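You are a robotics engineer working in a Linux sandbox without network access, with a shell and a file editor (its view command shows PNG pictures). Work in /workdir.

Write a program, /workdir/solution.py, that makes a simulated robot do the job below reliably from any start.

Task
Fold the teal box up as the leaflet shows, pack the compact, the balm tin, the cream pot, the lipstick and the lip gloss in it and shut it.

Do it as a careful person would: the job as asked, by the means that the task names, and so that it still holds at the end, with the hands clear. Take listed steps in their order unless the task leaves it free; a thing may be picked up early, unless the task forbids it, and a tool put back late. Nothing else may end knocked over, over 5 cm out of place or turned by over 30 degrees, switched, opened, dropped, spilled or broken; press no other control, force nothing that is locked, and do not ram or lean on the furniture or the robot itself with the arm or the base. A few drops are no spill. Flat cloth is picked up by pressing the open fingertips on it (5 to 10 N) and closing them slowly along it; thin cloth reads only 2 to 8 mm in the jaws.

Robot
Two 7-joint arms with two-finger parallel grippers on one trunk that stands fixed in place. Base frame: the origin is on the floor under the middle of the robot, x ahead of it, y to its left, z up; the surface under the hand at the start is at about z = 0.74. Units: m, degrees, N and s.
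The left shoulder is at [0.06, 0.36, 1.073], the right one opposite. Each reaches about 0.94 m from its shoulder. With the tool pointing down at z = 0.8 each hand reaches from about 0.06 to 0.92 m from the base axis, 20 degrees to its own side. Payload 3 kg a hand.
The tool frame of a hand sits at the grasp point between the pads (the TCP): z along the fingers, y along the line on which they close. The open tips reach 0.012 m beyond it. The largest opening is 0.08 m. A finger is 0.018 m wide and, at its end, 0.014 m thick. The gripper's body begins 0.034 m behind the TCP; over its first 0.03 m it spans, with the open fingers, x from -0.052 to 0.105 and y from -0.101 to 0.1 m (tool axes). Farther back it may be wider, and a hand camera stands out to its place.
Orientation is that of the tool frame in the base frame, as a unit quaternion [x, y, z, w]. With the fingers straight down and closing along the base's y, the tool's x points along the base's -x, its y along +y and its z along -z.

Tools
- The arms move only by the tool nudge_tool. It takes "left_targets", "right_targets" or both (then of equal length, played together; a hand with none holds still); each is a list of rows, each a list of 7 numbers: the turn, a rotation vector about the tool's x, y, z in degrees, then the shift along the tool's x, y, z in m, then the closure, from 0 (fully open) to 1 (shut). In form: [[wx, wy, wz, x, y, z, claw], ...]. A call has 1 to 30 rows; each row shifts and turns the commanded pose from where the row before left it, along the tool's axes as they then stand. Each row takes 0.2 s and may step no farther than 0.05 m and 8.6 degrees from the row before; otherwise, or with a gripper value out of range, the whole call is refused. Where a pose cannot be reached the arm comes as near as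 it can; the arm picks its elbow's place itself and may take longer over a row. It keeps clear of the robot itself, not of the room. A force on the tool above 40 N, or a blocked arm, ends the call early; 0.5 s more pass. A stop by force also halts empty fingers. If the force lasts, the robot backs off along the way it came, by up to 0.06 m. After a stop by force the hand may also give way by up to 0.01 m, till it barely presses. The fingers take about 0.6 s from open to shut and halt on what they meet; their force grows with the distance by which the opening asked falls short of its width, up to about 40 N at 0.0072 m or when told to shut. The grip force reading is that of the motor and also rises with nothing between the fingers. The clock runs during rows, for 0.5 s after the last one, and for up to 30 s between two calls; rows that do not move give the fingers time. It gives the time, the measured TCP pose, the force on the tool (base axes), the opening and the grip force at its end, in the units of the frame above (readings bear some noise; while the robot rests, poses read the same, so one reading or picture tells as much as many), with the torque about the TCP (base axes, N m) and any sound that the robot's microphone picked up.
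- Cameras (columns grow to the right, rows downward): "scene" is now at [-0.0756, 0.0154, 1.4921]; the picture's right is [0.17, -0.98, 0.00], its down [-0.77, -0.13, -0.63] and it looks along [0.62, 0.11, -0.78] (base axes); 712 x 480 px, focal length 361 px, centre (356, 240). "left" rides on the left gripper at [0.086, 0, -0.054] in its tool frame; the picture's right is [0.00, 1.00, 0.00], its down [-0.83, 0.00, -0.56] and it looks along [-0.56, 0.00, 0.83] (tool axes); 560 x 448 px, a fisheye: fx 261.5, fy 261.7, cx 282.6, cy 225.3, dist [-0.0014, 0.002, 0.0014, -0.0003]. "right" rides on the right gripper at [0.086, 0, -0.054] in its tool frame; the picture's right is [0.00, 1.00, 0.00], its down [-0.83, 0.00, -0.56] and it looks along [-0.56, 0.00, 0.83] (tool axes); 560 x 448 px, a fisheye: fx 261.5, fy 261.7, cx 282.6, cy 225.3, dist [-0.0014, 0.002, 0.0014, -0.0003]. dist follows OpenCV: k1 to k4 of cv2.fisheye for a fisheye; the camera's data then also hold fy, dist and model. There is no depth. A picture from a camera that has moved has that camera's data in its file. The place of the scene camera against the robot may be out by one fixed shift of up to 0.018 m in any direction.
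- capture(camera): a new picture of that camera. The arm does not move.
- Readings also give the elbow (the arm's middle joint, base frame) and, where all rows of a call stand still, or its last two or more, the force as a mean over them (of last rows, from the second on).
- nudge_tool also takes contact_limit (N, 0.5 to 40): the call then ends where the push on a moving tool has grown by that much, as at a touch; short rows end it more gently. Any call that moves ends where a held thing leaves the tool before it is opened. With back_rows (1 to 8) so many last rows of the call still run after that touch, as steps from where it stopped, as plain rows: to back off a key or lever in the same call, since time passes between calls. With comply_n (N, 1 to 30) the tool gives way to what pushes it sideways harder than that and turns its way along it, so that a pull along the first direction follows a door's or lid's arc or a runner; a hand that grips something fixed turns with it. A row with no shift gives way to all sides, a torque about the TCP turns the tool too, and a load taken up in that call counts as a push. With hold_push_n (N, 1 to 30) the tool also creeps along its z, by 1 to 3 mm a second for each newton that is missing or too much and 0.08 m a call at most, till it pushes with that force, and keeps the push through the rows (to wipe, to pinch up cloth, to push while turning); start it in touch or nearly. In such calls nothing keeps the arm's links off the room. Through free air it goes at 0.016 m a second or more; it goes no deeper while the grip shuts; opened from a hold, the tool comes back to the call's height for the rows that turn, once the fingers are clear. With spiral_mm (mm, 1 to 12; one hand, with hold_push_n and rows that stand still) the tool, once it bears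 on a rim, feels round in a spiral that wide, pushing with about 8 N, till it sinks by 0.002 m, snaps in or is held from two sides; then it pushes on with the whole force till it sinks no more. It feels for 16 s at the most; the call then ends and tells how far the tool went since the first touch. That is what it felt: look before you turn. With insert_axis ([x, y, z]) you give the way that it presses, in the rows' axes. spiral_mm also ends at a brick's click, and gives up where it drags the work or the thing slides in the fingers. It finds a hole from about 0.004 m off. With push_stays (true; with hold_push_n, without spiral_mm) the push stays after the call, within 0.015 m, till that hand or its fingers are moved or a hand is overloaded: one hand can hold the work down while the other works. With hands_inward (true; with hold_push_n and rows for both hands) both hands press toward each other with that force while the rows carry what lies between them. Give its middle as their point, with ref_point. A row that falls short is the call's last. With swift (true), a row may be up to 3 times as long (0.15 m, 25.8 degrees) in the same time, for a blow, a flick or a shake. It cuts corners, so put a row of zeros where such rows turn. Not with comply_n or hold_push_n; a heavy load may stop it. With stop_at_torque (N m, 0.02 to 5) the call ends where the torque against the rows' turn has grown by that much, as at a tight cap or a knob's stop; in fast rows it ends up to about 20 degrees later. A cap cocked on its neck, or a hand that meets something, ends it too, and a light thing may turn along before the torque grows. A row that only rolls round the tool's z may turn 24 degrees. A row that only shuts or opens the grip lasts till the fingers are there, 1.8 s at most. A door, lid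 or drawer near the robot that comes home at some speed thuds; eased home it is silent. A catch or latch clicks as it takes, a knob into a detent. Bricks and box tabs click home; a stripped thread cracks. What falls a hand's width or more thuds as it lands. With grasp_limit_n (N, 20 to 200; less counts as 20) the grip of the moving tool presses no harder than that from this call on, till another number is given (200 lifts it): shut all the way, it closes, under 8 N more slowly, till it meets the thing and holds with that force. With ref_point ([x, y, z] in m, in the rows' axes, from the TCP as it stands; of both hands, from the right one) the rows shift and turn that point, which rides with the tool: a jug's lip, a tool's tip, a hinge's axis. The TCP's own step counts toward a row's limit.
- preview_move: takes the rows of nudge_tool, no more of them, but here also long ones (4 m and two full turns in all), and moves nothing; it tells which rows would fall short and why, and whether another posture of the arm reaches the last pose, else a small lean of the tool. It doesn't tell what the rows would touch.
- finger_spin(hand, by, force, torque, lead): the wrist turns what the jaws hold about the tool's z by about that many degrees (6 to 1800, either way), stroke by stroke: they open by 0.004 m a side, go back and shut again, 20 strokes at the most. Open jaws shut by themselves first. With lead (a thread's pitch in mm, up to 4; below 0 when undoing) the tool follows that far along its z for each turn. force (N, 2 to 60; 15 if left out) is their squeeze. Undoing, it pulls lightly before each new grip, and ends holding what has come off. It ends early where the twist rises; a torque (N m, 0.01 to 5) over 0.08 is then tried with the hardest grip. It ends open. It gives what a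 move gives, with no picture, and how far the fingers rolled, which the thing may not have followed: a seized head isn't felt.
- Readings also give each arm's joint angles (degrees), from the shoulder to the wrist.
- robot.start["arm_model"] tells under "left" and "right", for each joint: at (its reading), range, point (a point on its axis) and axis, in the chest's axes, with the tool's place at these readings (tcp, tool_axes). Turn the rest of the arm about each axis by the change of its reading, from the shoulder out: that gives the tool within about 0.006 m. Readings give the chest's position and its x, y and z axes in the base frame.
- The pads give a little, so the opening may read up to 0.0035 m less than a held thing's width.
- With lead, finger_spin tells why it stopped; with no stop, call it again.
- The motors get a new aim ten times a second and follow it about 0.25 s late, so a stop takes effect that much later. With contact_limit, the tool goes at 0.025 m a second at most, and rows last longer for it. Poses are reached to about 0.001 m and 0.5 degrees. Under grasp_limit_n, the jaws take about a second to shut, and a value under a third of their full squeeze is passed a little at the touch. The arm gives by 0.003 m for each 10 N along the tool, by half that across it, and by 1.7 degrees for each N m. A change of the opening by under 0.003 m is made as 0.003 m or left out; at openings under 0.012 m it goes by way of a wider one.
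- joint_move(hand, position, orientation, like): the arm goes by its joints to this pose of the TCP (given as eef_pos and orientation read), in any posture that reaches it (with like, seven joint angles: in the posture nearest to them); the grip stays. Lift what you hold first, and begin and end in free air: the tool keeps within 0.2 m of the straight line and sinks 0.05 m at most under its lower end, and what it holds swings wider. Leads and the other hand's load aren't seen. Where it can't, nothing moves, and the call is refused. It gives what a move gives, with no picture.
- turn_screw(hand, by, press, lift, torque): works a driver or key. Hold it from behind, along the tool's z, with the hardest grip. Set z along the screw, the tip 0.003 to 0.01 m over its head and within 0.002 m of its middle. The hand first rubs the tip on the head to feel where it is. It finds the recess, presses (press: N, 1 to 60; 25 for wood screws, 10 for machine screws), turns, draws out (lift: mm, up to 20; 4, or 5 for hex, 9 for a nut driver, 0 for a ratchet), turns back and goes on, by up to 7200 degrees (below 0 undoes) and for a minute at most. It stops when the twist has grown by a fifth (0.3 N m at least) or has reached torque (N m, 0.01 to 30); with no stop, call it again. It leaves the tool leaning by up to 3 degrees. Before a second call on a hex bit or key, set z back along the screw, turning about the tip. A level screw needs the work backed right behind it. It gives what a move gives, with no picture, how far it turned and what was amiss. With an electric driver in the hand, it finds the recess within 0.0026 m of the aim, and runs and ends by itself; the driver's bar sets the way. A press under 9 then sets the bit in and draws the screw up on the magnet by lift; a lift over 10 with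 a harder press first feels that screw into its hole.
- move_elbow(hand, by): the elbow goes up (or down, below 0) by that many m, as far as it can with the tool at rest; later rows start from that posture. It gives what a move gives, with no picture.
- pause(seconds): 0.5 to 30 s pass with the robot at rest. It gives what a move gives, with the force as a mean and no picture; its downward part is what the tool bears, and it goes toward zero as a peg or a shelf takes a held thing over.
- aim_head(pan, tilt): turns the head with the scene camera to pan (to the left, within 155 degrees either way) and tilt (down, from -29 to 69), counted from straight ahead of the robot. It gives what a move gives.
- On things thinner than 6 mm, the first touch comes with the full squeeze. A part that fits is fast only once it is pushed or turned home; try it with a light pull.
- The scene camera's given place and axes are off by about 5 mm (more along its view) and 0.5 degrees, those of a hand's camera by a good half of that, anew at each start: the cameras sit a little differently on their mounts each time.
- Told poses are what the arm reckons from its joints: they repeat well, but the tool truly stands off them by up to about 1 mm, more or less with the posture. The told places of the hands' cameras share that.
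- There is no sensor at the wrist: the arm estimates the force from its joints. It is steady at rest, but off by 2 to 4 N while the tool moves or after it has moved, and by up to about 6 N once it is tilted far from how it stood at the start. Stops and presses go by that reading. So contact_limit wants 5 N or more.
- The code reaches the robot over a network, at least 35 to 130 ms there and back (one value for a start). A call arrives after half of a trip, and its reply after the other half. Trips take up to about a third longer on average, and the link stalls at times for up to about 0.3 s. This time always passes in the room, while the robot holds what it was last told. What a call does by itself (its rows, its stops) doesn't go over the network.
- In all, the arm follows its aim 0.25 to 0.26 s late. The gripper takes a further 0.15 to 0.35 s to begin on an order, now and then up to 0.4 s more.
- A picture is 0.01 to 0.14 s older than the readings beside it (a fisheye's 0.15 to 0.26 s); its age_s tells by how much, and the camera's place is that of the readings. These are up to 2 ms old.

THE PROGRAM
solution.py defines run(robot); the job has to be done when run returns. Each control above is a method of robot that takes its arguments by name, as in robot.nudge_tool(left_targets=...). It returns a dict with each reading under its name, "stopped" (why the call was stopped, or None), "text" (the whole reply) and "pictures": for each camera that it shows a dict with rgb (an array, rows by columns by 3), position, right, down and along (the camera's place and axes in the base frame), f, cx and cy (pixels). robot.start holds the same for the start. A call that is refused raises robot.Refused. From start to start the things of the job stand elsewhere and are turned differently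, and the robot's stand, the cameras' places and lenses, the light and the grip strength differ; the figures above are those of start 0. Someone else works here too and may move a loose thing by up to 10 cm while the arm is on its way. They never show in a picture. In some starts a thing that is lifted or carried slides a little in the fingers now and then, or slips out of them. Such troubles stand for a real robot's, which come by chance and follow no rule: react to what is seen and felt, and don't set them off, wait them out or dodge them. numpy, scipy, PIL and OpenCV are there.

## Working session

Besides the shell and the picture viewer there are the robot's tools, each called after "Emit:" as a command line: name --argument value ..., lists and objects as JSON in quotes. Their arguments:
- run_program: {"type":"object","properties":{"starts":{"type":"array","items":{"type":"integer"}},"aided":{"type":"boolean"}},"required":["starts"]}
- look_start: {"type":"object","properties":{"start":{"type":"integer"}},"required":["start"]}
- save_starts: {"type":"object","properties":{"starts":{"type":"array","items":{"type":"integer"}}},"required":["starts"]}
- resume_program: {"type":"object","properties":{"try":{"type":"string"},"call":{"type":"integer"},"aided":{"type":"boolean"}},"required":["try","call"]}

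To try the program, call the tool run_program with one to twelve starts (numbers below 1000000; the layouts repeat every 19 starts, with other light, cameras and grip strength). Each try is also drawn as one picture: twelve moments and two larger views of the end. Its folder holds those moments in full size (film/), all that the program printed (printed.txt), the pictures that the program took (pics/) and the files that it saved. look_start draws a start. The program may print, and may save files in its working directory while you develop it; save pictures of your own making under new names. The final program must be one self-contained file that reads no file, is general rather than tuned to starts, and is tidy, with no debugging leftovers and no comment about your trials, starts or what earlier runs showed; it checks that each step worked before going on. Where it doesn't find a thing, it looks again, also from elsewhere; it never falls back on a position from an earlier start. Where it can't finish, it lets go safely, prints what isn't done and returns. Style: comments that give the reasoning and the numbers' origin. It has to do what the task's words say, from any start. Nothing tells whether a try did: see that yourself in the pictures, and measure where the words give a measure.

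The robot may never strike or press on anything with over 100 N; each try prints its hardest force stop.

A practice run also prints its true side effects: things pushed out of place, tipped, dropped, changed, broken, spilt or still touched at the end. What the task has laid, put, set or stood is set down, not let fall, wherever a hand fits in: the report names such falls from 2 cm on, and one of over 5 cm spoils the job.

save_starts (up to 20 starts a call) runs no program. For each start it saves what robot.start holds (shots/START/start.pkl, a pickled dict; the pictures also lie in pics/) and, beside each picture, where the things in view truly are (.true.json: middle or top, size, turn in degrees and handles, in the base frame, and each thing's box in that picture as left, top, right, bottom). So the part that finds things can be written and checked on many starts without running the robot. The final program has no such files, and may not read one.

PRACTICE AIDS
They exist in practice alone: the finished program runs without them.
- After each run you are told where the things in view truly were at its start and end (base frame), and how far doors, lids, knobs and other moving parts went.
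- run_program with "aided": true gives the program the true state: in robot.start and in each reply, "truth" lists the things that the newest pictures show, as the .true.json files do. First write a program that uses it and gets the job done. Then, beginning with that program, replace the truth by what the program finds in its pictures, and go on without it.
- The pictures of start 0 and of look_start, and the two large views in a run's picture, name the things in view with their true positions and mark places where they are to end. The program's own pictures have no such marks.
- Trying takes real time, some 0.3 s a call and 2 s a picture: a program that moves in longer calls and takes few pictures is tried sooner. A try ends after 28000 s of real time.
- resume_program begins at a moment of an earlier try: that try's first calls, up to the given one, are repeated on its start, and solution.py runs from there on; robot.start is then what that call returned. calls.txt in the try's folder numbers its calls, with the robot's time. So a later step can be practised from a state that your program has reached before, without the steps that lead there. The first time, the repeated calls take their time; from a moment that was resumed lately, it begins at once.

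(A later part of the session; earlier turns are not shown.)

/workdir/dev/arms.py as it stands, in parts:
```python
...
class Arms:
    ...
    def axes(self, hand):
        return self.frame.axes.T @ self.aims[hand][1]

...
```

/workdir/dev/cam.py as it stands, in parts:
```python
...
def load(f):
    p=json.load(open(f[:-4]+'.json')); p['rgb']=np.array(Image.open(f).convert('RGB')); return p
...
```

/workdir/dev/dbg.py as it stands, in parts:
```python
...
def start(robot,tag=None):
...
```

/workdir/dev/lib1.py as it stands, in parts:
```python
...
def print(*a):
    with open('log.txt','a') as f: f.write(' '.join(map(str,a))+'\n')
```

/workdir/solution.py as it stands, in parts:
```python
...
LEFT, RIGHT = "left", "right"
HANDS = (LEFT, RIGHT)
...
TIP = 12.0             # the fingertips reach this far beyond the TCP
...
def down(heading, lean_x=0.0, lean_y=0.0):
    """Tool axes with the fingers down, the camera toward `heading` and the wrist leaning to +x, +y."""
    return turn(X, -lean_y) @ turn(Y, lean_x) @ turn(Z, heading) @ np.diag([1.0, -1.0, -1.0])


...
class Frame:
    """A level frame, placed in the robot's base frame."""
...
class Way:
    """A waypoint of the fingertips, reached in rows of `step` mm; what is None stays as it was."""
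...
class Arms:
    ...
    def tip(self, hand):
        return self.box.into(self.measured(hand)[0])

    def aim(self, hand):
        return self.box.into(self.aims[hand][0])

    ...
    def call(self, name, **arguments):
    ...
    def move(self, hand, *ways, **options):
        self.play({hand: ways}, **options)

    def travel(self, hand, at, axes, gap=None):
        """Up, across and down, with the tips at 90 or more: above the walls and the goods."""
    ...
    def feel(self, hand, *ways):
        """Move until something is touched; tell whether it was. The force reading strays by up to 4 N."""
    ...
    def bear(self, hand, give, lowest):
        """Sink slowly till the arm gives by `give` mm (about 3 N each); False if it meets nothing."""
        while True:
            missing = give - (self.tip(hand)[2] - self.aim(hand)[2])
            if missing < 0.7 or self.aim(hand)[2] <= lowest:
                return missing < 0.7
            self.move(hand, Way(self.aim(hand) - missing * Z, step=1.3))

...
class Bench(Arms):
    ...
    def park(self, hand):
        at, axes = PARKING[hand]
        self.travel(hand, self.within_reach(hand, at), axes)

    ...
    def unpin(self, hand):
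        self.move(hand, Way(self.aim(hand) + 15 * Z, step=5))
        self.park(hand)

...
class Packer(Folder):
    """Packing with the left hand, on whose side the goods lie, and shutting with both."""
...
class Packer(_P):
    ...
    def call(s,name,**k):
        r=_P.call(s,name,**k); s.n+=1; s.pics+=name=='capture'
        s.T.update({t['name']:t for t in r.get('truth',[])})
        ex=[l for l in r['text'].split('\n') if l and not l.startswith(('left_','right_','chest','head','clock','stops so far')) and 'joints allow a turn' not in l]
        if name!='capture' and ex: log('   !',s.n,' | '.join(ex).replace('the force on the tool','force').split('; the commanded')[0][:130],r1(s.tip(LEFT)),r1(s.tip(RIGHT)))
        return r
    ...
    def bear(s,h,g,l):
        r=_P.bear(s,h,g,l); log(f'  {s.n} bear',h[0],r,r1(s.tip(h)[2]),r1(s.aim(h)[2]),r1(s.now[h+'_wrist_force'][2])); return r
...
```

```bash
cd /workdir && cat src/h_pack.py; cat dev/kin.py; cat dev/off.py; cat dev/ed.py; ls runs | tail -20
```

```text
# ------------------------------------------------------- packing and shutting

GRIP_HEIGHT = 7.5      # tips above a thing's foot; in the box the gripper's body then just clears the walls
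GRIP_FORCE = 20        # the gentlest grip there is; the pot would crack under the full squeeze
CARRY_HEIGHT = 68      # takes a thing's foot 6 over the walls
# Where each thing goes (x, y, the hand's heading). Of the layouts that hold all five in one layer,
# this one was optimised for the widest gap, about 6, round each thing and the fingers that set it down.
LAYOUT = {"compact": (36, 30, 94), "balm tin": (52, -34, 141), "cream pot": (-43, 37, 90),
          "lipstick": (-53, -27, 80), "lip gloss": (-5, -16, 92)}
INSIDE = Thing("inside", (200, 140, 0), "teal", 180)


class Packer(Folder):
    """Packing with the left hand, on whose side the goods lie, and shutting with both."""

    def in_box(self, thing):
        return INSIDE.distance(self.box.into(thing.place.origin)) < 0

    def clearance(self, thing, points):
        """The least distance from points in the base frame to the tray's walls and the other goods."""
        walls = np.abs(INSIDE.distance(self.box.into(points)) - 3) - 3
        return min([walls.min()] + [other.distance_from(points).min() for other in self.goods
                                    if other is not thing and other.place is not None])

    def finger_room(self, thing, place, heading):
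        """How much wider than the thing each jaw can open at this heading."""
        finger = along_outline(rectangle(-FINGER_SIDE, FINGER_SIDE, 0, FINGER), 5)[0] + [0, thing.width / 2]
        fingers = Frame(place.origin, self.box.yaw + heading).out(lifted(np.r_[finger, -finger], 0))
        return self.clearance(thing, fingers)

    def room(self, thing, place, heading):
        """The gap round a thing and the fingers, were it set down there."""
        grid = lifted(list(product(np.linspace(-0.5, 0.5, 11) * thing.length, np.linspace(-0.5, 0.5, 11) * thing.width)), 0)
        body = place.out(grid[thing.distance(grid) < 0.5])
        return min(self.clearance(thing, body), self.finger_room(thing, place, heading))

    def grip_heading(self, thing):
        """A heading with room for the fingers; near 180 the gripper's body stays clear of what stands behind."""
        step = 15 if thing.round else min(thing.symmetry, 180)
        headings = np.arange((thing.place.yaw - self.box.yaw - 60) % step + 60, 240, step)
        return max(headings, key=lambda heading: min(self.finger_room(thing, thing.place, heading), 14)
                   - 0.03 * abs(heading - 165))

    def search_for(self, thing):
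        """Look all over the board, the table behind it and the box."""
        views = []
        for heading in (150, 90):
            views += [self.view_from(LEFT, [0, y, 160], heading) for y in (40, 200, 360)] + self.survey_views()
            if self.spot_thing(thing, views, self.board.place.moved(170, -50), (370, 260)):
                return
        thing.place = None
        raise Trouble(f"the {thing.name} was not found")

    def grip_pose(self, thing):
        """Where the tips go, the tool's axes and the gap to come down with."""
        heading = self.grip_heading(thing)
        gap = thing.width + 2 * np.clip(self.finger_room(thing, thing.place, heading) / 2, 3, 10)
        inward = unit((self.box.into(self.shoulders[LEFT]) - self.box.into(thing.place.origin)) * [1, 1, 0])
        lean = np.clip((self.radius(LEFT, thing.place.origin) - MOST_RADIUS + 5) / 3, 0, 25)
        axes = turn(np.cross(Z, inward), lean) @ down(heading)
        at = self.box.into(thing.place.origin) + GRIP_HEIGHT * Z
        corners = lifted(rectangle(-12, 12, -gap / 2 - 16, gap / 2 + 16), 0) @ axes.T
        ground = np.where(self.board.distance_from(self.box.out(at + corners)) < 4, 0, -BOARD_HEIGHT)
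        at[2] = max(at[2] + CARD * self.in_box(thing), np.max(ground - corners[:, 2]) + 2)
        return at, axes, gap

    def come_over(self, thing):
        """Look at a thing with the camera above it, where its height doesn't matter, then from the grip's line."""
        for _ in range(5):
            if thing.place is None:
                self.search_for(thing)
            before, heading = thing.place, self.grip_heading(thing)
            middle = self.box.into(before.origin)
            station = lifted(middle[:2], 105) - 55 * vec(cosd(heading), sind(heading), 0)
            station[1] = max(station[1], -40)  # the open lid stands behind
            if not self.spot_thing(thing, [self.view_from(LEFT, station, heading)], before, (130, 130)):
                thing.place = None
                continue
            place = thing.place
            if np.linalg.norm((place.origin - before.origin)[:2]) > 15:
                continue
            at, axes, gap = self.grip_pose(thing)
            self.travel(LEFT, lifted(at[:2], CARRY_HEIGHT), axes, FULL_GAP)
            if (self.spot_thing(thing, [self.snap(LEFT)], place, (60, 60))
                    and np.linalg.norm((thing.place.origin - place.origin)[:2]) < 10):
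                thing.place = place
                return at, axes, gap
        raise Trouble(f"the {thing.name} was not seen in the same place twice")

    def holds(self, thing):
        return self.gaps[LEFT] == 0 and abs(self.gap(LEFT) - thing.width) < 7

    def pick(self, thing):
        """Grip a thing and lift it just over its neighbours."""
        at, axes, gap = self.come_over(thing)
        self.move(LEFT, Way(gap=gap))
        if self.feel(LEFT, Way(at + 25 * Z, step=5), Way(at, step=2.5)):
            if self.tip(LEFT)[2] > at[2] + 5:
                raise Trouble(f"the fingers met something on the way down to the {thing.name}")
            self.move(LEFT, Way(self.aim(LEFT) + 1.5 * Z))
        self.move(LEFT, Way(gap=0), grasp_limit_n=GRIP_FORCE)
        if not self.holds(thing):
            raise Trouble(f"the jaws did not close on the {thing.name}")
        thing.packed = False
        self.move(LEFT, Way(lifted(at[:2], 40), step=10))

    def carry(self, thing, goal, axes=None):
        """Carry the held thing over `goal`, as low as the way allows."""
        start = self.aim(LEFT)
        path = np.linspace(start[:2], goal[:2], int(np.linalg.norm(goal[:2] - start[:2]) / 25) + 2)
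        heights = np.where(INSIDE.distance(path) < max(thing.length / 2, 45) + 30, CARRY_HEIGHT, 40)
        first = Rotation.from_matrix(self.box.axes.T @ self.aims[LEFT][1])
        swing = np.zeros(3) if axes is None else (first.inv() * Rotation.from_matrix(axes)).as_rotvec()
        try:
            self.move(LEFT, *(Way([*point, z], (first * Rotation.from_rotvec(swing * part)).as_matrix(), step=28)
                              for point, z, part in zip(path, heights, np.linspace(0, 1, len(path)))))
        finally:
            thing.place = self.box.moved(*self.tip(LEFT)[:2], thing.place.yaw)
        if not self.holds(thing):
            raise Trouble(f"the {thing.name} slipped out of the fingers")

    def set_down(self, thing, level, slack):
        """Lower the held thing till it stands, and let go. False, still holding it, if it lands too high."""
        at = lifted(self.aim(LEFT)[:2], level + GRIP_HEIGHT)
        self.feel(LEFT, Way(at + 12 * Z, step=4), Way(at - 12 * Z, step=1.3))
        if self.tip(LEFT)[2] > at[2] + 11:
            self.move(LEFT, Way(lifted(at[:2], CARRY_HEIGHT + 10), step=10))
            return False
        self.move(LEFT, Way(gap=min(self.gap(LEFT) + slack, FULL_GAP)))
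        self.move(LEFT, Way(at + 22 * Z, step=8), Way(lifted(at[:2], 100)))
        return True

    def put_on_board(self, thing):
        """Set the held thing down on a free part of the board, where it lies flat and in easy reach."""
        here = self.box.out(self.aim(LEFT))

        def merit(place):
            off_box = INSIDE.distance(self.box.into(place.origin)) * (self.box.into(place.origin)[1] > 0)
            return (min(self.clearance(thing, place.origin[None]), off_box - 15, 75)
                    - 0.05 * np.linalg.norm(place.origin - here) - max(self.radius(LEFT, place.origin) - 740, 0))

        place = max((self.board.place.moved(x, y) for x, y in product(range(0, 381, 15), range(-105, 106, 15))), key=merit)
        self.carry(thing, self.box.into(place.origin))
        if not self.set_down(thing, 4, 18):
            raise Trouble(f"there was no free place for the {thing.name}")

    def place_in_box(self, thing):
        """The planned place (x, y, heading, level), else the roomiest one, else the top of a packed thing."""
        def room(spot):
            return self.room(thing, self.box.moved(*spot), spot[2])

        spot = LAYOUT[thing.name]
        if room(spot) < 3:
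            spot = max(product(*(value + np.arange(-12, 13, 3) for value in spot)), key=room)
        if room(spot) < 1.5:
            spot = max(product(range(-70, 71, 7), range(-49, 50, 7), range(60, 240, 30)), key=room)
        bases = [other for other in self.goods if other.packed and other.width > 45]
        if room(spot) < 1 and bases:
            return (*np.clip(self.box.into(bases[0].place.origin)[:2], -40, 40), 180, CARD + bases[0].height)
        return (*spot, CARD)

    def pack(self, thing):
        """Put one thing in its place. One that leans on the board's edge or lies far off is laid handy first."""
        if self.holds(thing):
            self.put_on_board(thing)
        self.hover(LEFT, [-20, 60, 140], down(110), FULL_GAP)
        self.pick(thing)
        if self.board.distance_from(thing.place.origin) > -8 or self.radius(LEFT, thing.place.origin) > MOST_RADIUS:
            self.put_on_board(thing)
            self.pick(thing)
        x, y, heading, level = self.place_in_box(thing)
        self.carry(thing, vec(x, y), down(heading))
        if not self.refit(self.snap(LEFT)):
            x, y, heading, level = self.place_in_box(thing)
        self.carry(thing, vec(x, y), down(heading))
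        if not self.set_down(thing, level, 8):
            self.put_on_board(thing)
            raise Trouble(f"the {thing.name} met something in the box")
        thing.place = self.box.moved(x, y, heading)
        view = self.view_from(LEFT, [x, max(y - 55, -40), 105], 90)
        thing.packed = self.spot_thing(thing, [view], thing.place, (60, 60)) and self.in_box(thing)
        if not thing.packed:
            raise Trouble(f"the {thing.name} is not seen in the box")

    def lid_is_shut(self):
        """From the near side an open lid, or a tuck outside the front wall, shows in the silhouette."""
        view = self.view_from(LEFT, [-130, 90, 90], 165)
        self.measure(view, "lid", range(0, 95, 2))
        return self.angles["lid"] >= 86 and fold_angle(view, self.box, self.angles, "tuck", (92, 60)) > 90

    def shut(self):
        """The right hand swings the lid over while the left bends the tuck in behind the front wall."""
        def swinging(slope):
            # Pushed by its outer face, the lid first takes the back wall up and then bends at its own crease.
            back = np.interp(slope, [0, 45, 100], [0, 45, 89])
            lean = np.interp(slope, [15, 35, 60, 120, 180], [-35, -45, -45, -25, -10])
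            touch = lid_point(back, slope, 10, LID - 15, -CARD / 2)
            if slope < 45:  # at first the lid's edge rides on the side of the fingers
                touch = lid_point(back, slope, 10, LID, -CARD / 2) - 15 * vec(0, sind(lean), cosd(lean))
            return Way(touch - FINGER_SIDE * vec(0, cosd(lean), -sind(lean)), down(270, 0, lean), step=12)

        def on_lid(rise, out=70):
            touch = lid_point(89.5, 180 - rise, 10, out, -CARD / 2)
            return Way(touch - FINGER_SIDE * vec(0, cosd(25), sind(25)), down(270, 0, -25), step=12)

        def on_tuck(rise, bend, out):
            touch = lid_point(90, 180 - rise, 0, LID, 0) + turn(X, rise - bend) @ [0, out, CARD / 2]
            return Way(touch + FINGER_SIDE * vec(0, cosd(28), -sind(28)), down(90, 0, 28), step=12)

        if self.angles["back"] < 80:
            self.pin_front_wall()
            under = swinging(15)
            self.move(RIGHT, Way([50, -330, 200], down(270, 0, -20), 0), Way(under.at + [0, -50, 30], under.axes), under)
            self.move(RIGHT, *map(swinging, range(20, 121, 5)))
            self.move(LEFT, Way([-20, 85, 70], step=5), Way([-20, 220, 140], down(90, 0, 28)))  # loaded, it stays put
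            self.move(RIGHT, *map(swinging, range(125, 166, 5)), on_lid(20, 110), on_lid(26))
            self.angles.update(back=89, lid=60)
        else:
            self.hover(RIGHT, [10, -110, 200], down(270, 0, -25), 0)
            self.move(RIGHT, *map(on_lid, range(86, 25, -6)))
        first = on_tuck(26, 35, 30)
        self.move(LEFT, Way([0, 200, 170], first.axes, 0), Way(first.at + [0, 10, 20]), first)
        self.move(LEFT, *(on_tuck(26, bend, 30) for bend in range(42, 113, 7)))
        # Bent in past the right angle, the tuck's edge passes about 6 inside the front wall.
        for rise, bend, out in ((22, 111, 31), (19, 109, 32), (16, 106, 27), (13, 102, 20), (10, 98, 13)):
            self.play({LEFT: [on_tuck(rise, bend, out)], RIGHT: [on_lid(rise)]})
        self.move(LEFT, Way(self.aim(LEFT) + [0, 15, 8], step=5), Way([0, 220, 150]))
        self.move(RIGHT, Way(on_lid(7).at, step=1.5), Way(), Way())
        self.unpin(RIGHT)
        self.angles.update(lid=91, tuck=90)
        self.wait(10)
        if not self.lid_is_shut():
            self.angles["tuck"] = 55
            raise Trouble("the lid did not stay shut")

    def attempt(self, step, *arguments, tries=3):
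        """Do a step; after a mishap, clear the hands, find the box again and take the step up anew."""
        for left in reversed(range(tries)):
            try:
                return step(*arguments)
            except Trouble as trouble:
                print(f"Mishap: {trouble}.")
                if not left:
                    raise
                self.recover()

    def recover(self):
        """Set down what the left hand may hold, and bring both hands clear."""
        for thing in self.goods:
            if self.holds(thing) and thing.place is not None and thing.distance_from(self.measured(LEFT)[0]) < 0:
                self.put_on_board(thing)
        self.let_go()


def run(robot):
    job = Packer(robot)
    steps = [("finding the blank", job.survey),
             ("folding the near side", job.fold_near_side), ("folding the far side", job.fold_far_side),
             ("folding the back ears", job.fold_ears, BACK), ("folding the front ears", job.fold_ears, FRONT),
             ("locking the front wall", job.fold_front_wall),
             ("folding the far wing", job.fold_wing, FAR), ("folding the near wing", job.fold_wing, NEAR),
             ("folding the tuck", job.fold_tuck), ("raising the back wall", job.raise_back_wall),
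             *((f"packing the {thing.name}", job.pack, thing) for thing in job.goods),
             ("shutting the lid", job.shut)]
    try:
        while steps:
            job.attempt(*steps[0][1:], tries=6 if steps[0][1] == job.pack else 3)
            del steps[0]
    except Trouble:
        print("Not done: " + ", ".join(step[0] for step in steps) + ".")
    try:
        job.recover()
    except Trouble as trouble:
        print(f"The hands could not be parked: {trouble}.")
import numpy as np, pickle, sys
sys.path.insert(0,'/workdir/dev')
from arms import *
from scipy.optimize import least_squares
AM=pickle.load(open('/workdir/shots/0/start.pkl','rb'))['arm_model']
def fk(h,q):
    m=AM[h]; M=np.eye(3); t=np.array([0,0,1.073]); pts=[]; axs=[]
    for a,p,d in zip(m['axis'],m['point'],np.array(q)-m['at']):
        a=np.array(a)/np.linalg.norm(a); Rj=cv2.Rodrigues(a*np.radians(d))[0]; p=np.array(p)
        pts.append(t+M@p); axs.append(M@a); t=t+M@(p-Rj@p); M=M@Rj
    T=M@np.array(m['tool_axes']).T
    return 1000*(t+M@np.array(m['tcp']))+12*T[:,2],T,1000*np.array(pts),np.array(axs)
def ik(h,tip,M,mg=1):
    m=AM[h]; lo,hi=np.array(m['range']).T; best=None
    for d7 in (0,-100,100):
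        q0=np.array([20,20,5,120,0,40,d7],float)
        def f(q):
            a,B,_,_=fk(h,q); return np.r_[a-tip,(B-M).ravel()*200,(q[2]-10)*0.005]
        r=least_squares(f,q0,bounds=(lo+mg,hi-mg),max_nfev=40); e=np.linalg.norm(r.fun[:-1])
        if best is None or e<best[0]: best=(e,r.x)
        if e<0.5: break
    return best
def spheres(h,q):
    tip,T,P,A=fk(h,q); S=[]
    inward=np.sign(fk(h,AM[h]['at'])[3][5][1])*(1 if h==RIGHT else -1)*A[5]
    w=P[5]; f=A[4]*np.sign(A[4]@(w-P[3]))
    for s,b,r in ((30,0,50),(82,0,50),(0,220,55),(52,180,40),(80,140,30),(85,110,30),(90,80,30),(95,50,30),(-9,0,50)): S.append((w+s*inward-b*f,r,'link5'))
    for k in np.linspace(0,1,5): S.append((P[1]+(P[3]-P[1])*k,75,'upper'))
    for z in (760,850,950): S.append((np.r_[P[1][:2],z],85,'base'))
    zz=-(w-tip)@T[:,2]
    for z in (zz+35,zz,zz-35,zz-70): S.append((tip-z*T[:,2],46,'link6'))
    for y in np.linspace(-81,81,9):
        for z in (66,83,100): S.append((tip+T@vec(0,y,-z),22,'hand'))
    for z in (70,84): S.append((tip+T@vec(-38,0,-z),19,'block'))
    for x,z,r in ((92,77,20),(65,90,12),(45,98,12)): S.append((tip+T@vec(x,0,-z),r,'cam'))
    for z,r in ((10,12),(32,22)): S.append((tip-z*T[:,2],r,'finger'))
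    return S
def clear(ql,qr):
    a,b=spheres(LEFT,ql),spheres(RIGHT,qr)
    D=np.linalg.norm(np.array([s[0] for s in a])[:,None]-np.array([s[0] for s in b]),axis=2)-np.array([s[1] for s in a])[:,None]-np.array([s[1] for s in b])
    i,j=np.unravel_index(D.argmin(),D.shape); return int(D.min()),a[i][2],b[j][2]
BOXES=[(400,-224),(465,-274),(465,-74),(540,-274),(580,-174),(560,-74)]
def check(tag,l,r,boxes=BOXES):
    out=[]
    for b in boxes:
        o=vec(*b,748); el,ql=ik(LEFT,o+l[0],l[1]); er,qr=ik(RIGHT,o+r[0],r[1]); c=clear(ql,qr)
        out.append(f"{c[0]}:{c[1]}/{c[2]}"+(f" L!{el:.0f}" if el>1 else '')+(f" R!{er:.0f}" if er>1 else '')+(f" q3={qr[2]:.0f}" if abs(qr[2]-10)>10 else ''))
    print(tag,' | '.join(out))
if __name__=='__main__':
    print(AM[RIGHT]['range'],AM[LEFT]['range'])
    print(clear([48.8, 19.7, 8.0, 123.0, 5.8, 41.9, 52.2],[8.2, 9.7, 2.5, 146.9, -2.5, 20.6, -77.2]),clear([36.7, 33.2, 2.7, 98.0, 4.1, 55.1, 35.6],[-1.2, 36.5, 14.1, 102.3, -14.1, 40.0, -68.5]),clear([31.5, 47.5, 20.9, 107.3, -6.8, 12.9, -38.0],[3.8, 18.3, 5.3, 147.4, 29.0, 14.3, -19.0]))
    check('near lift',((-165,50,0),down(90,3)),((30,-112,0),down(180,8)))
    check('near hi',((-135,50,90),down(90,3)),((30,-112,0),down(180,8)))
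    check('near held',((-79,50,24),down(90,3)),((30,-112,0),down(180,8)))
    check('far held',((-30,112,0),down(180,8)),((79,-50,24),down(270,-3)))
    check('far held2',((-30,112,0),down(180,0)),((79,-50,24),down(270,-3,-12)))
    check('roll',((-30,60,20),down(180)),((101,-35,18),down(270,0,-10)))
    check('roll',((-30,60,20),down(180)),((101,-45,18),down(270,0,-20)))
import pickle,glob,time,sys
for f in sorted(glob.glob('/workdir/src/[a-d]_*.py')): exec(compile(open(f).read(),f,'exec'))
np.set_printoptions(precision=2,suppress=True,linewidth=200)
def data():
    for f in sorted(glob.glob('/workdir/runs/037_*/data.pkl')): yield int(f.split('start')[1][:2]),pickle.load(open(f,'rb'))
def view(d,mount=np.zeros(6)): return View(d[2],mount,hand_balls(*d[3],d[4]) if d[3] else [])
def tf(T): b=T['teal box']; return Frame([*(1000*np.array(b['centre'][:2])),748],b['yaw']%360-180)
def save(ims,cols=3):
    ims=[np.uint8(np.clip(i,0,255)) for i in ims]
    while len(ims)%cols: ims.append(ims[0]*0)
    cv2.imwrite('/workdir/m.png',np.vstack([np.hstack(ims[i:i+cols]) for i in range(0,len(ims),cols)])[...,::-1])
def ed(f,*pairs):
    import glob
    f=glob.glob(f'/workdir/src/{f}_*.py')[0]; s=open(f).read()
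    for a,b in zip(pairs[::2],pairs[1::2]):
        assert a in s,(f,a); s=s.replace(a,b)
    open(f,'w').write(s)
034_start6
035_start6
036_start6
037_start21
037_start22
037_start24
037_start25
037_start27
037_start32
037_start34
037_start35
037_start36
037_start38
038_start21
038_start28
038_start34
039_start21
039_start34
040_start21
040_start34
```

```bash
cd /workdir && ls runs/040_start21 && cat runs/040_start21/log.txt | cut -c1-220 && head -5 runs/040_start21/calls.txt | cut -c1-300; python - <<'E'
import pickle,glob
for f in sorted(glob.glob('runs/040_start21/state*.pkl'))+sorted(glob.glob('runs/040_start34/state*.pkl'),key=lambda f:int(f.split('state')[1][:-4])):
    d=pickle.load(open(f,'rb')); print(f[5:],d['now']['left_joint angles'],d['now']['right_joint angles'])
AM=pickle.load(open('/workdir/shots/0/start.pkl','rb'))['arm_model']
print(AM['left']['range'],AM['right']['range'])
E
```

```text
calls.txt
film
film.png
fit193.pkl
fit196.pkl
fit200.pkl
fit220.pkl
fit224.pkl
log.txt
pics
printed.txt
solution.py
state1.pkl
state2.pkl
state3.pkl
state4.pkl
state5.pkl
   ! 5 stopped in row 25 (left hand): force changed by as much as was asked [-19.7,29.4,2.2] [49.9,-330.2,190.3]
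  6 bear l True 2.1 -0.8 5.7
  cal left [-1.2,3.0,-3.9,-0.6,0.1,-0.1] [438.2,-192.6,748.4] err[0.2,0.4],-0.0
  30 spot compact True 1.49 [167.5,255.2,-6.0] err[-1.2,1.6],4.0
  30 spot cream pot True 1.68 [-98.5,259.0,0.0] err[-0.3,1.4],-15.0
  30 spot lipstick True 1.50 [-40.1,325.1,0.0] err[0.1,0.5],1.0
  30 spot balm tin True 1.42 [148.8,404.4,0.0] err[-0.9,-0.2],-37.0
  30 spot lip gloss True 1.42 [-176.5,259.8,-6.0] err[0.7,0.2],0.0
  cal right [-2.1,2.0,6.6,0.3,-0.2,-0.3] [437.7,-193.9,748.4] err[-0.3,-0.9],-0.1
DONE 43 68s survey 
  46 fit q1.00 d[-0.0,0.7],-0.1 err[-0.3,-0.2],-0.2 pin
  48 bear r True 4.3 -2.5 20.3
  51 fit q1.00 d[0.5,0.6],0.2 err[0.2,1.4],0.1 lift_edge
  51 angle ('side',-1) 3
  54 bear l True 0.6 -1.5 3.9
  58 angle ('side',-1) 36
  65 fit q1.00 d[1.6,-1.0],-0.4 err[-0.3,0.4],-0.4 fold_near_side
  65 angle ('side',-1) 92
DONE 66 122s fold_near_side rbe=-11 rfe=-11 rs=88
  70 fit q0.95 d[0.5,-0.5],0.4 err[0.3,-0.1],0.0 arrange
  drag to [373.7,-194.6] [-55.0,10.0]
  76 fit q0.91 d[3.7,3.0],0.3 err[3.4,0.4],0.3 pin
  78 bear l True 2.0 -4.8 16.9
  81 fit q1.00 d[-4.4,-1.1],0.2 err[-1.0,-0.6],0.5 lift_edge
  81 angle ('side',1) 3
  84 bear r True 0.7 -1.5 4.3
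  88 angle ('side',1) 36
  95 fit q0.98 d[3.3,0.3],-0.0 err[2.3,0.7],0.5 fold_far_side
  95 angle ('side',1) 94
DONE 96 189s fold_far_side lbe=-13 lfe=-13 ls=88 rbe=-11 rfe=-11 rs=88
  100 fit q0.93 d[-2.9,-0.5],-0.2 err[-0.7,0.3],0.3 arrange
  drag to [448.7,-174.6] [20.0,30.0]
  106 fit q0.98 d[0.6,0.6],0.0 err[0.3,1.0],0.0 pin
  108 bear l True 3.0 -3.8 15.9
DONE 123 269s fold_ears lbe=84 lfe=-13 ls=89 rbe=85 rfe=-11 rs=88
  126 fit q0.99 d[0.7,-1.2],-0.1 err[0.0,-0.2],-0.1 pin
  128 bear r True 2.9 -3.9 20.1
DONE 143 335s fold_ears bw=-1 lbe=84 lfe=84 ls=89 l=1 rbe=85 rfe=84 rs=89
    ~ 144 l [-102.5,211.3,209.5] 79.5 [0,-2,-1] bw=-1 l=1
    ~ 147 l [-93.3,370.7,209.5] 79.5 [-1,0,0] bw=-1 l=1
    ~ 150 l [86.7,371.7,210.0] 79.5 [-1,0,-2] bw=-1 l=1
    ~ 153 l [86.9,211.1,209.8] 79.5 [-1,0,-2] bw=-1 l=1
  155 spot compact True 1.52 [157.5,237.9,-6.0] err[-1.2,1.6],4.0
  155 spot cream pot True 1.66 [-108.9,240.7,0.0] err[0.3,0.6],-15.0
  155 spot lipstick True 1.50 [-51.5,307.8,0.0] err[-0.2,0.7],1.0
  155 spot balm tin True 1.47 [136.7,387.1,0.0] err[-1.9,-0.2],-37.0
  155 spot lip gloss True 1.29 [-187.3,242.2,-6.0] err[0.9,0.2],0.0
    ~ 156 l [-41.7,250.5,199.7] 79.5 [-2,-1,-1] bw=-1 l=1
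    ~ 157 r [100.8,-40.5,110.2] 36.0 [0,1,0] bw=-1 l=1
  159 fit q0.99 d[-1.8,1.5],1.0 err[-1.8,1.3],0.9 fold_front_wall
    ~ 160 r [101.0,-40.3,28.2] 1.8 [1,1,-1] bw=-1 l=1
    ~ 161 l [-25.6,202.1,69.6] 0.0 [-1,0,0] bw=-1 l=1
  163 fit q0.98 d[0.0,-0.6],-0.9 err[-0.7,0.8],0.1 lift_edge
  163 angle front 3
    ~ 164 l [-24.7,202.3,31.6] 0.0 [0,0,-2] l=1
    ~ 165 l [-24.2,201.3,4.9] 0.0 [-1,-1,1] l=1
    ~ 166 l [-24.0,200.6,0.5] 0.0 [-3,4,5] l=1
  166 bear l True 0.5 -1.5 4.9
    ~ 167 l [-24.1,194.4,0.4] 0.0 [0,5,4] l=1
    ~ 168 l [-24.8,204.1,100.9] 0.0 [-1,-2,-2] fw=20 l=1 wt=4
  170 angle front 21
    ~ 171 l [-25.2,224.0,99.8] 33.9 [-1,0,-2] fw=20 l=1 wt=4
    ~ 172 l [-24.9,105.9,90.2] 33.9 [0,0,0] fw=82 iw=7 l=1 wt=14
   ! 173 left hand out of reach,approached as far as the arm can: row 17 (row 17: joint 1,2 at its end (1 is at the shoulder); short by 0 [-24.3,65.1,46.5] [101.4,-38.5,28.0]
    ~ 173 l [-24.3,65.1,46.5] 33.9 [1,-1,1] fw=90 iw=11 l=1 wt=97
FAIL 173 Halted('a pose was out of reach') [('fold_front_wall',951),('move',538),('play',535)] fw=90 iw=11 lbe=84 lfe=90 ls=90 l=1 rbe=85 rfe=92 rs=90 wt=97
    ~ 174 r [101.3,-38.4,28.0] 21.8 [0,1,0] fw=90 iw=10 l=1 wt=98
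    ~ 175 l [-25.0,104.9,93.6] 33.9 [0,-1,-2] fw=50 iw=2 l=1 wt=52
    ~ 176 l [-40.6,249.6,197.9] 33.9 [1,-2,-2] fw=50 iw=2 wt=52
    ~ 177 r [48.1,-330.2,188.8] 21.8 [-1,2,-1] fw=50 iw=2 wt=52
    ~ 178 l [-100.3,209.2,208.6] 80.0 [1,0,-1] fw=50 iw=2 wt=52
    ~ 181 l [-90.6,369.7,208.0] 80.0 [0,-1,-2] fw=50 iw=2 wt=52
    ~ 184 l [90.0,369.6,208.0] 80.0 [-1,-1,-1] fw=50 iw=2 wt=52
    ~ 187 l [90.2,209.3,208.2] 80.0 [0,-1,-1] fw=50 iw=2 wt=52
  189 spot compact True 1.50 [160.7,236.6,-6.0] err[-1.4,1.6],4.0
  189 spot cream pot True 1.74 [-106.6,240.0,0.0] err[0.3,0.6],-15.0
  189 spot lipstick True 1.49 [-48.8,306.2,0.0] err[-0.0,-0.1],1.0
  189 spot balm tin True 1.46 [139.8,385.9,0.0] err[-1.5,-0.2],-37.0
  189 spot lip gloss True 1.26 [-185.8,242.5,0.0] err[0.1,1.0],0.0
    ~ 190 l [-41.4,249.6,198.1] 80.0 [1,-2,0] fw=50 iw=2 wt=52
    ~ 191 r [101.0,-39.4,110.5] 35.8 [-1,0,0] fw=50 iw=2 wt=52
  193 fit q0.77 d[-1.9,-24.7],1.3 err[-1.6,-3.0],0.4 fold_front_wall
    ~ 194 r [100.8,-40.3,110.7] 35.8 [0,1,0] fw=50 iw=2 wt=52
  196 fit q0.79 d[0.2,4.6],0.0 err[-1.5,1.6],0.4 fold_front_wall
    ~ 197 r [101.4,-39.8,28.2] 1.8 [0,0,0] fw=49 iw=2 wt=52
    ~ 198 l [-24.8,200.8,68.9] 0.0 [-1,0,-1] fw=49 iw=2 wt=52
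  200 fit q0.24 d[0.0,0.0],0.0 err[-0.5,1.6],0.4 lift_edge
FAIL 200 Trouble('the box does not look as it should') [('fold_front_wall',941),('lift_edge',826),('hover',654)] fw=49 iw=2 lbe=84 lfe=88 ls=90 rbe=85 rfe=87 rs=90 wt=52
    ~ 201 r [101.5,-40.0,28.3] 21.8 [-2,1,0] fw=49 iw=2 wt=52
    ~ 202 l [-24.4,240.1,100.5] 0.0 [0,0,1] fw=49 iw=2 wt=52
    ~ 203 l [-40.2,249.4,198.6] 0.0 [0,-1,-2] fw=49 iw=2 wt=52
    ~ 204 r [48.6,-329.8,189.4] 21.8 [-2,-1,-1] fw=49 iw=2 wt=52
    ~ 205 l [-92.3,231.5,207.9] 79.7 [0,0,-1] fw=49 iw=2 wt=52
    ~ 208 l [-79.0,391.3,208.2] 79.7 [-1,-1,-1] fw=49 iw=2 wt=52
    ~ 211 l [100.7,386.9,208.5] 79.7 [-1,-1,0] fw=49 iw=2 wt=52
    ~ 214 l [97.4,227.9,209.0] 79.7 [-1,-1,-3] fw=49 iw=2 wt=52
  216 spot compact True 1.52 [168.5,252.8,-6.0] err[-1.4,1.6],3.0
  216 spot cream pot True 1.70 [-98.7,262.6,0.0] err[0.3,0.6],-15.0
  216 spot lipstick True 1.52 [-39.5,328.1,0.0] err[-0.2,0.7],0.0
  216 spot balm tin True 1.54 [151.1,402.5,0.0] err[-1.5,-0.2],-37.0
  216 spot lip gloss True 1.11 [-177.0,266.1,-6.0] err[0.9,0.2],0.0
    ~ 217 l [-40.9,249.6,198.4] 79.7 [-1,-1,-2] fw=49 iw=2 wt=52
    ~ 218 r [101.5,-39.5,110.0] 35.8 [-1,0,0] fw=49 iw=2 wt=52
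  220 fit q0.80 d[-1.4,0.0],0.4 err[-1.8,1.6],0.9 fold_front_wall
    ~ 221 r [101.7,-39.2,28.0] 1.8 [0,1,0] fw=49 iw=2 wt=52
    ~ 222 l [-24.7,200.8,68.1] 0.0 [-1,0,-2] fw=49 iw=2 wt=52
  224 fit q0.24 d[0.0,0.0],0.0 err[-0.8,1.6],0.9 lift_edge
FAIL 224 Trouble('the box does not look as it should') [('fold_front_wall',941),('lift_edge',826),('hover',654)] fw=49 iw=2 lbe=84 lfe=88 ls=90 rbe=85 rfe=87 rs=90 wt=52
    ~ 225 r [101.7,-39.4,28.0] 21.8 [0,1,0] fw=49 iw=2 wt=52
    ~ 226 l [-25.0,240.2,100.4] 0.0 [0,-1,-1] fw=49 iw=2 wt=52
    ~ 227 l [-40.7,249.8,198.5] 0.0 [-1,0,0] fw=49 iw=2 wt=52
    ~ 228 r [48.9,-329.2,189.2] 21.8 [-1,1,0] fw=49 iw=2 wt=52
1 1.1 s pause
2 1.2 s capture
3 4.8 s nudge_tool
4 7.4 s nudge_tool
5 13.0 s nudge_tool
040_start21/state1.pkl [69.4, -7.5, -27.7, 144.5, -5.5, 42.3, 16.0] [3.8, -12.0, 15.7, 155.5, 5.1, 36.0, -4.8]
040_start21/state2.pkl [63.5, -7.1, -21.7, 144.5, -4.1, 42.2, 15.0] [-9.4, -4.6, -11.7, 143.7, -1.5, 40.9, -109.8]
040_start21/state3.pkl [78.9, -16.6, -32.1, 152.5, -13.1, 42.3, 27.9] [-34.0, -14.1, 10.6, 154.2, 4.6, 39.7, -118.0]
040_start21/state4.pkl [70.9, -8.7, -32.1, 145.5, -7.3, 41.7, 14.5] [-27.4, -3.9, 9.3, 143.0, 1.1, 40.8, -109.0]
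040_start21/state5.pkl [98.1, -13.8, -59.5, 144.7, -17.9, 43.4, 22.6] [-28.6, -3.7, 10.4, 142.7, 1.3, 41.2, -109.4]
040_start34/state1.pkl [17.3, 24.1, 8.6, 102.6, -4.2, 53.7, -14.7] [12.8, 16.7, 2.5, 118.5, -0.7, 44.8, 8.0]
040_start34/state2.pkl [13.9, 24.4, 12.4, 102.6, -6.2, 53.7, -13.4] [-22.8, 12.3, 8.9, 121.7, -2.5, 46.1, -89.6]
040_start34/state3.pkl [22.5, 9.6, 8.1, 124.2, -1.5, 46.5, 1.2] [-30.1, 15.2, 16.5, 118.2, -5.6, 47.4, -100.8]
040_start34/state4.pkl [24.7, 9.2, 6.1, 124.5, -1.3, 46.2, 1.4] [-19.1, 14.3, 5.0, 118.7, -1.4, 47.3, -102.9]
040_start34/state5.pkl [51.6, 10.2, -21.3, 124.1, 5.4, 46.4, -3.9] [-19.8, 13.9, 5.5, 119.4, -2.0, 47.0, -102.4]
040_start34/state6.pkl [53.1, 10.0, -22.8, 124.3, 4.9, 46.7, -3.5] [-19.8, 13.5, 5.5, 119.9, -1.9, 46.8, -102.2]
040_start34/state7.pkl [53.6, 10.8, -23.4, 123.2, 5.9, 46.9, -4.2] [-25.8, 14.5, 11.6, 118.7, -3.9, 47.2, -101.4]
040_start34/state8.pkl [46.6, 11.6, -21.6, 121.9, 5.6, 47.6, -7.0] [-28.3, 20.6, 20.0, 110.9, -9.3, 49.9, -93.6]
040_start34/state9.pkl [47.8, 11.4, -22.6, 122.4, 6.2, 47.2, -6.9] [-36.5, 23.1, 29.5, 109.2, -14.5, 51.5, -91.0]
040_start34/state10.pkl [42.9, 29.3, -3.7, 100.4, 1.9, 50.3, -31.0] [-39.5, 17.9, 31.9, 117.0, -13.0, 48.2, -90.6]
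040_start34/state11.pkl [39.9, 52.8, 2.9, 68.3, -2.5, 59.2, -47.2] [-41.6, 18.3, 34.2, 117.0, -14.0, 48.4, -89.9]
040_start34/state12.pkl [39.3, 58.4, 4.3, 58.1, -4.1, 63.5, -46.1] [-41.6, 18.3, 34.1, 117.0, -14.0, 48.4, -89.9]
040_start34/state13.pkl [40.1, 40.3, 6.8, 90.9, -5.6, 49.2, -40.8] [-41.5, 18.3, 34.1, 117.0, -14.0, 48.4, -89.9]
040_start34/state14.pkl [40.9, 42.4, 8.2, 87.4, -7.2, 50.9, -38.0] [-41.4, 18.3, 34.0, 117.0, -13.9, 48.4, -90.0]
040_start34/state15.pkl [34.5, 49.3, 14.2, 76.0, -13.1, 56.6, -38.2] [-41.4, 18.3, 33.9, 117.0, -13.9, 48.4, -90.0]
040_start34/state16.pkl [34.9, 22.5, 9.4, 124.4, -6.7, 34.0, 34.3] [-38.3, 17.8, 30.6, 116.8, -12.0, 48.5, -91.0]
[[-164.0, 164.0], [-99.0, 99.0], [-164.0, 164.0], [6.0, 174.0], [-164.0, 164.0], [-33.0, 179.0], [-209.0, 119.0]] [[-164.0, 164.0], [-99.0, 99.0], [-164.0, 164.0], [6.0, 174.0], [-164.0, 164.0], [-33.0, 179.0], [-209.0, 119.0]]
```

```bash
cd /workdir && cat src/[a-h]_*.py > solution.py && cat >> solution.py <<'E'

def run(robot):
    s=Packer(robot); s.box=Frame([438,-193,748.4],0)
    def show(t): print(t,round(s.now['clock'],1),[(np.round(s.tip(h)-s.aim(h),1).tolist(),np.round(s.now[h+'_joint angles']).astype(int).tolist()) for h in HANDS],s.now['right_wrist_force'][2])
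    def jm(hand,like=True):
        q=np.array(s.now[hand+'_joint angles']); tip,axes=s.aims[hand]
        r=s.call('joint_move',hand=hand,position=((tip-TIP*axes[:,2])/1000).tolist(),orientation=Rotation.from_matrix(axes).as_quat().tolist(),like=(q+[q[2]-8,0,8-q[2],0,-q[4],0,0]).tolist())
        print([l for l in r['text'].split('\n') if not l.startswith(('left_','right_','chest','head','clock'))])
    s.park(RIGHT); s.park(LEFT); show('park')
    s.travel(RIGHT,[65,-50,22],down(270,0,-20),0); s.move(RIGHT,Way([65,-50,8],step=6),Way([65,-50,-1],step=1.5)); s.bear(RIGHT,7,-12); show('pin')
    for p in ((-100,210),(-100,370),(90,370),(90,210),(-100,210),(-100,370),(90,370)):
        s.travel(LEFT,[*p,210],down(180)); show('v')
    s.park(LEFT); show('park')
    jm(LEFT); show('jm')
    s.move(LEFT,Way()); show('still')
    s.travel(LEFT,[-24,200,100],down(180)); show('go')
    jm(LEFT); show('jm')
    s.move(LEFT,Way([-24,200,120])); show('up')
    s.unpin(RIGHT); show('unpin')
    jm(RIGHT); show('jm')
    s.travel(RIGHT,[65,-50,22],down(270,0,-20),0); s.feel(RIGHT,Way([65,-50,-5],step=2)); print(s.now['text'])
    s.unpin(RIGHT); show('unpin')
    jm(RIGHT); show('jm')
E
```

```text
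(no output)
```

Emit:
run_program --starts '[21]' --aided true

```text
start 21: the program ran to its end; ended at 48 s after 26 calls; force stops 0; side effects: none; picture: runs/041_start21/film.png
truly, at the start (base frame, m): teal box middle [0.438, -0.194, 0.749], turned -180.0 degrees; compact middle [0.607, 0.061, 0.756], turned -42.0 degrees; teal box inside top [0.438, -0.195, 0.75], turned -180.0 degrees; balm tin middle [0.588, 0.212, 0.757], turned -53.0 degrees; cream pot middle [0.34, 0.065, 0.76], turned 15.0 degrees; lipstick middle [0.398, 0.132, 0.758], turned 103.0 degrees; lip gloss middle [0.261, 0.067, 0.757], turned 90.0 degrees; teal box left back ear middle [0.565, -0.294, 0.749], turned to 0.0 degrees (shut 90.0, open 0.0); teal t-shirt middle [0.747, 0.318, 0.784], its own corners (two of the hem, then the upper outer ends) [[0.653, 0.31, 0.744], [0.757, 0.337, 0.742], [0.666, 0.189, 0.752], [0.678, 0.378, 0.741]], the middle of its top edge [0.857, 0.286, 0.744], 12% lying open; teal box left side middle [0.565, -0.194, 0.749], turned to 0.0 degrees (shut 90.0, open 0.0); teal box inner wall middle [0.438, -0.037, 0.749], turned to 0.0 degrees (shut 90.0, open 0.0); teal box left lid wing middle [0.556, -0.395, 0.749], turned to 0.0 degrees (shut 90.0, open 0.0); teal box back wall middle [0.438, -0.294, 0.749], turned to -0.0 degrees (shut 90.0, open 0.0); kit board middle [0.43, -0.205, 0.744], turned -90.0 degrees; teal box left front ear middle [0.565, -0.092, 0.749], turned to -0.0 degrees (shut 90.0, open 0.0); teal box wall top middle [0.438, -0.065, 0.749], turned to 0.0 degrees (shut 90.0, open 0.0)
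truly, at the end (base frame, m): teal box middle [0.439, -0.194, 0.749], turned -180.0 degrees; compact middle [0.608, 0.061, 0.756], turned -42.0 degrees; teal box inside top [0.439, -0.195, 0.75], turned -180.0 degrees; balm tin middle [0.588, 0.212, 0.757], turned -53.0 degrees; cream pot middle [0.34, 0.065, 0.76], turned 15.0 degrees; lipstick middle [0.398, 0.132, 0.758], turned 103.0 degrees; lip gloss middle [0.261, 0.067, 0.757], turned 90.0 degrees; teal box inner wall middle [0.439, -0.037, 0.749], turned to -0.0 degrees (shut 90.0, open 0.0); teal box wall top middle [0.439, -0.065, 0.749], turned to -0.0 degrees (shut 90.0, open 0.0); teal box front wall middle [0.439, -0.093, 0.749], turned to 0.0 degrees (shut 90.0, open 0.0); teal box right front ear middle [0.312, -0.093, 0.749], turned to -0.0 degrees (shut 90.0, open 0.0); teal box lid flap middle [0.44, -0.485, 0.749], turned to 0.0 degrees (shut 90.0, open 0.0); teal box left front ear middle [0.565, -0.092, 0.749], turned to -0.0 degrees (shut 90.0, open 0.0); teal box lid middle [0.44, -0.392, 0.749], turned to -0.0 degrees (shut 90.0, open 0.0); teal box left lid wing middle [0.557, -0.395, 0.749], turned to 0.0 degrees (shut 90.0, open 0.0); kit board middle [0.43, -0.205, 0.744], turned -90.0 degrees
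truly, parts that move: teal box left back ear turns from 90 (shut) to 0 (open) degrees: 0 at the start, 0 to 0.2 on the way, 0.2 at the end; teal box left side turns from 90 (shut) to 0 (open) degrees: 0 at the start, 0 to 0.1 on the way, 0.1 at the end; teal box inner wall turns from 90 (shut) to 0 (open) degrees: 0 at the start, 0 to 0 on the way, -0 at the end; teal box left lid wing turns from 90 (shut) to 0 (open) degrees: 0 at the start, 0 to 0 on the way, 0 at the end; teal box back wall turns from 90 (shut) to 0 (open) degrees: -0 at the start, -0 to 0.1 on the way, 0 at the end; teal box left front ear turns from 90 (shut) to 0 (open) degrees: -0 at the start, -0 to -0 on the way, -0 at the end; teal box wall top turns from 90 (shut) to 0 (open) degrees: 0 at the start, 0 to 0 on the way, -0 at the end; teal box lid flap turns from 90 (shut) to 0 (open) degrees: 0 at the start, 0 to 0 on the way, 0 at the end
0.7, 0.3, -0.4], [30, -10, 21, 146, 5, 44, 47]), ([0.3, -0.3, 6.9], [9, 25, 6, 140, 58, 20, -132])] 20.0
v 21.7 [([0.4, 0.8, 0.1], [26, -30, 8, 164, 5, 46, 29]), ([0.4, -0.3, 6.9], [9, 25, 6, 140, 58, 20, -132])] 20.0
v 24.3 [([-0.7, 0.6, 0.0], [19, 0, 2, 135, 0, 45, 21]), ([0.5, -0.3, 6.9], [9, 25, 6, 140, 58, 20, -132])] 20.6
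park 26.7 [([0.2, -0.3, 0.1], [29, -6, 13, 144, 2, 42, 10]), ([0.6, -0.4, 6.9], [9, 25, 6, 140, 58, 20, -132])] 18.7
[]
jm 27.6 [([0.2, -0.3, 0.1], [29, -6, 13, 144, 2, 42, 10]), ([0.6, -0.4, 6.9], [9, 25, 6, 140, 58, 20, -132])] 18.7
still 28.4 [([0.2, -0.3, 0.1], [29, -6, 13, 144, 2, 42, 10]), ([0.7, -0.4, 6.9], [9, 25, 6, 140, 58, 20, -132])] 18.6
go 30.0 [([0.3, 0.4, -0.5], [37, 13, 8, 138, -4, 29, 48]), ([0.7, -0.4, 6.9], [9, 25, 6, 140, 58, 20, -132])] 18.9
[]
jm 30.9 [([0.4, 0.6, -0.3], [37, 13, 8, 138, -4, 29, 48]), ([0.8, -0.4, 6.9], [9, 25, 6, 140, 58, 20, -132])] 18.7
up 31.8 [([0.7, 0.3, -0.1], [36, 11, 8, 138, -3, 32, 47]), ([0.8, -0.4, 6.9], [9, 25, 6, 140, 58, 20, -132])] 18.6
unpin 35.8 [([0.8, 0.0, -0.3], [37, 11, 8, 138, -3, 32, 47]), ([-0.5, -0.5, 0.1], [-4, -5, -17, 144, -2, 41, -109])] -0.9
[]
jm 37.4 [([0.8, 0.2, -0.3], [37, 11, 8, 138, -3, 32, 47]), ([-0.2, -0.1, -0.1], [-25, -5, 4, 144, 0, 41, -111])] 0.4
clock: 42.7
left_eef_pos: [0.4148, 0.0071, 0.8801]
left_orientation: [0.0, 1.0, 0.0, 0.002]
left_wrist_force: [-1.3, -0.6, -1.0]
left_wrist_torque: [0.07, -0.08, 0.08]
left_opening: 0.08
left_gripper_force: 0.0
left_joint angles: [36.6, 10.6, 8.1, 137.6, -3.1, 31.9, 47.1]
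left_elbow: [0.164, 0.2681, 1.369]
right_eef_pos: [0.5029, -0.2469, 0.7646]
right_orientation: [-0.695, 0.698, 0.122, 0.123]
right_wrist_force: [-0.5, 0.6, 1.3]
right_wrist_torque: [-0.1, 0.03, 0.11]
right_opening: 0.0
right_gripper_force: 32.1
right_joint angles: [-12.5, 26.6, 25.0, 142.0, 41.5, 13.3, -120.6]
right_elbow: [0.2709, -0.3709, 1.3221]
right joints allow a turn about the tool's z of: [260.0, -170.0]
chest position: [-0.0, -0.0001, 1.073]
chest axes: [[1.0, 0.0, 0.0], [0.0, 1.0, 0.0], [0.0, 0.0, 1.0]]
head pan, tilt: [-2.7, 55.7]
stopped in row 11 (right hand): the force on the tool changed by as much as was asked; the commanded pose now lies on the row's line, as far along as the tool got
unpin 46.7 [([-0.0, -0.1, -0.0], [37, 11, 8, 138, -3, 32, 47]), ([1.0, -0.7, -0.2], [-26, -4, 6, 144, 1, 41, -112])] -0.5
[]
jm 47.6 [([0.0, 0.0, -0.1], [37, 11, 8, 138, -3, 32, 47]), ([-0.1, -0.2, -0.4], [-26, -4, 6, 144, 1, 41, -111])] -0.3
```

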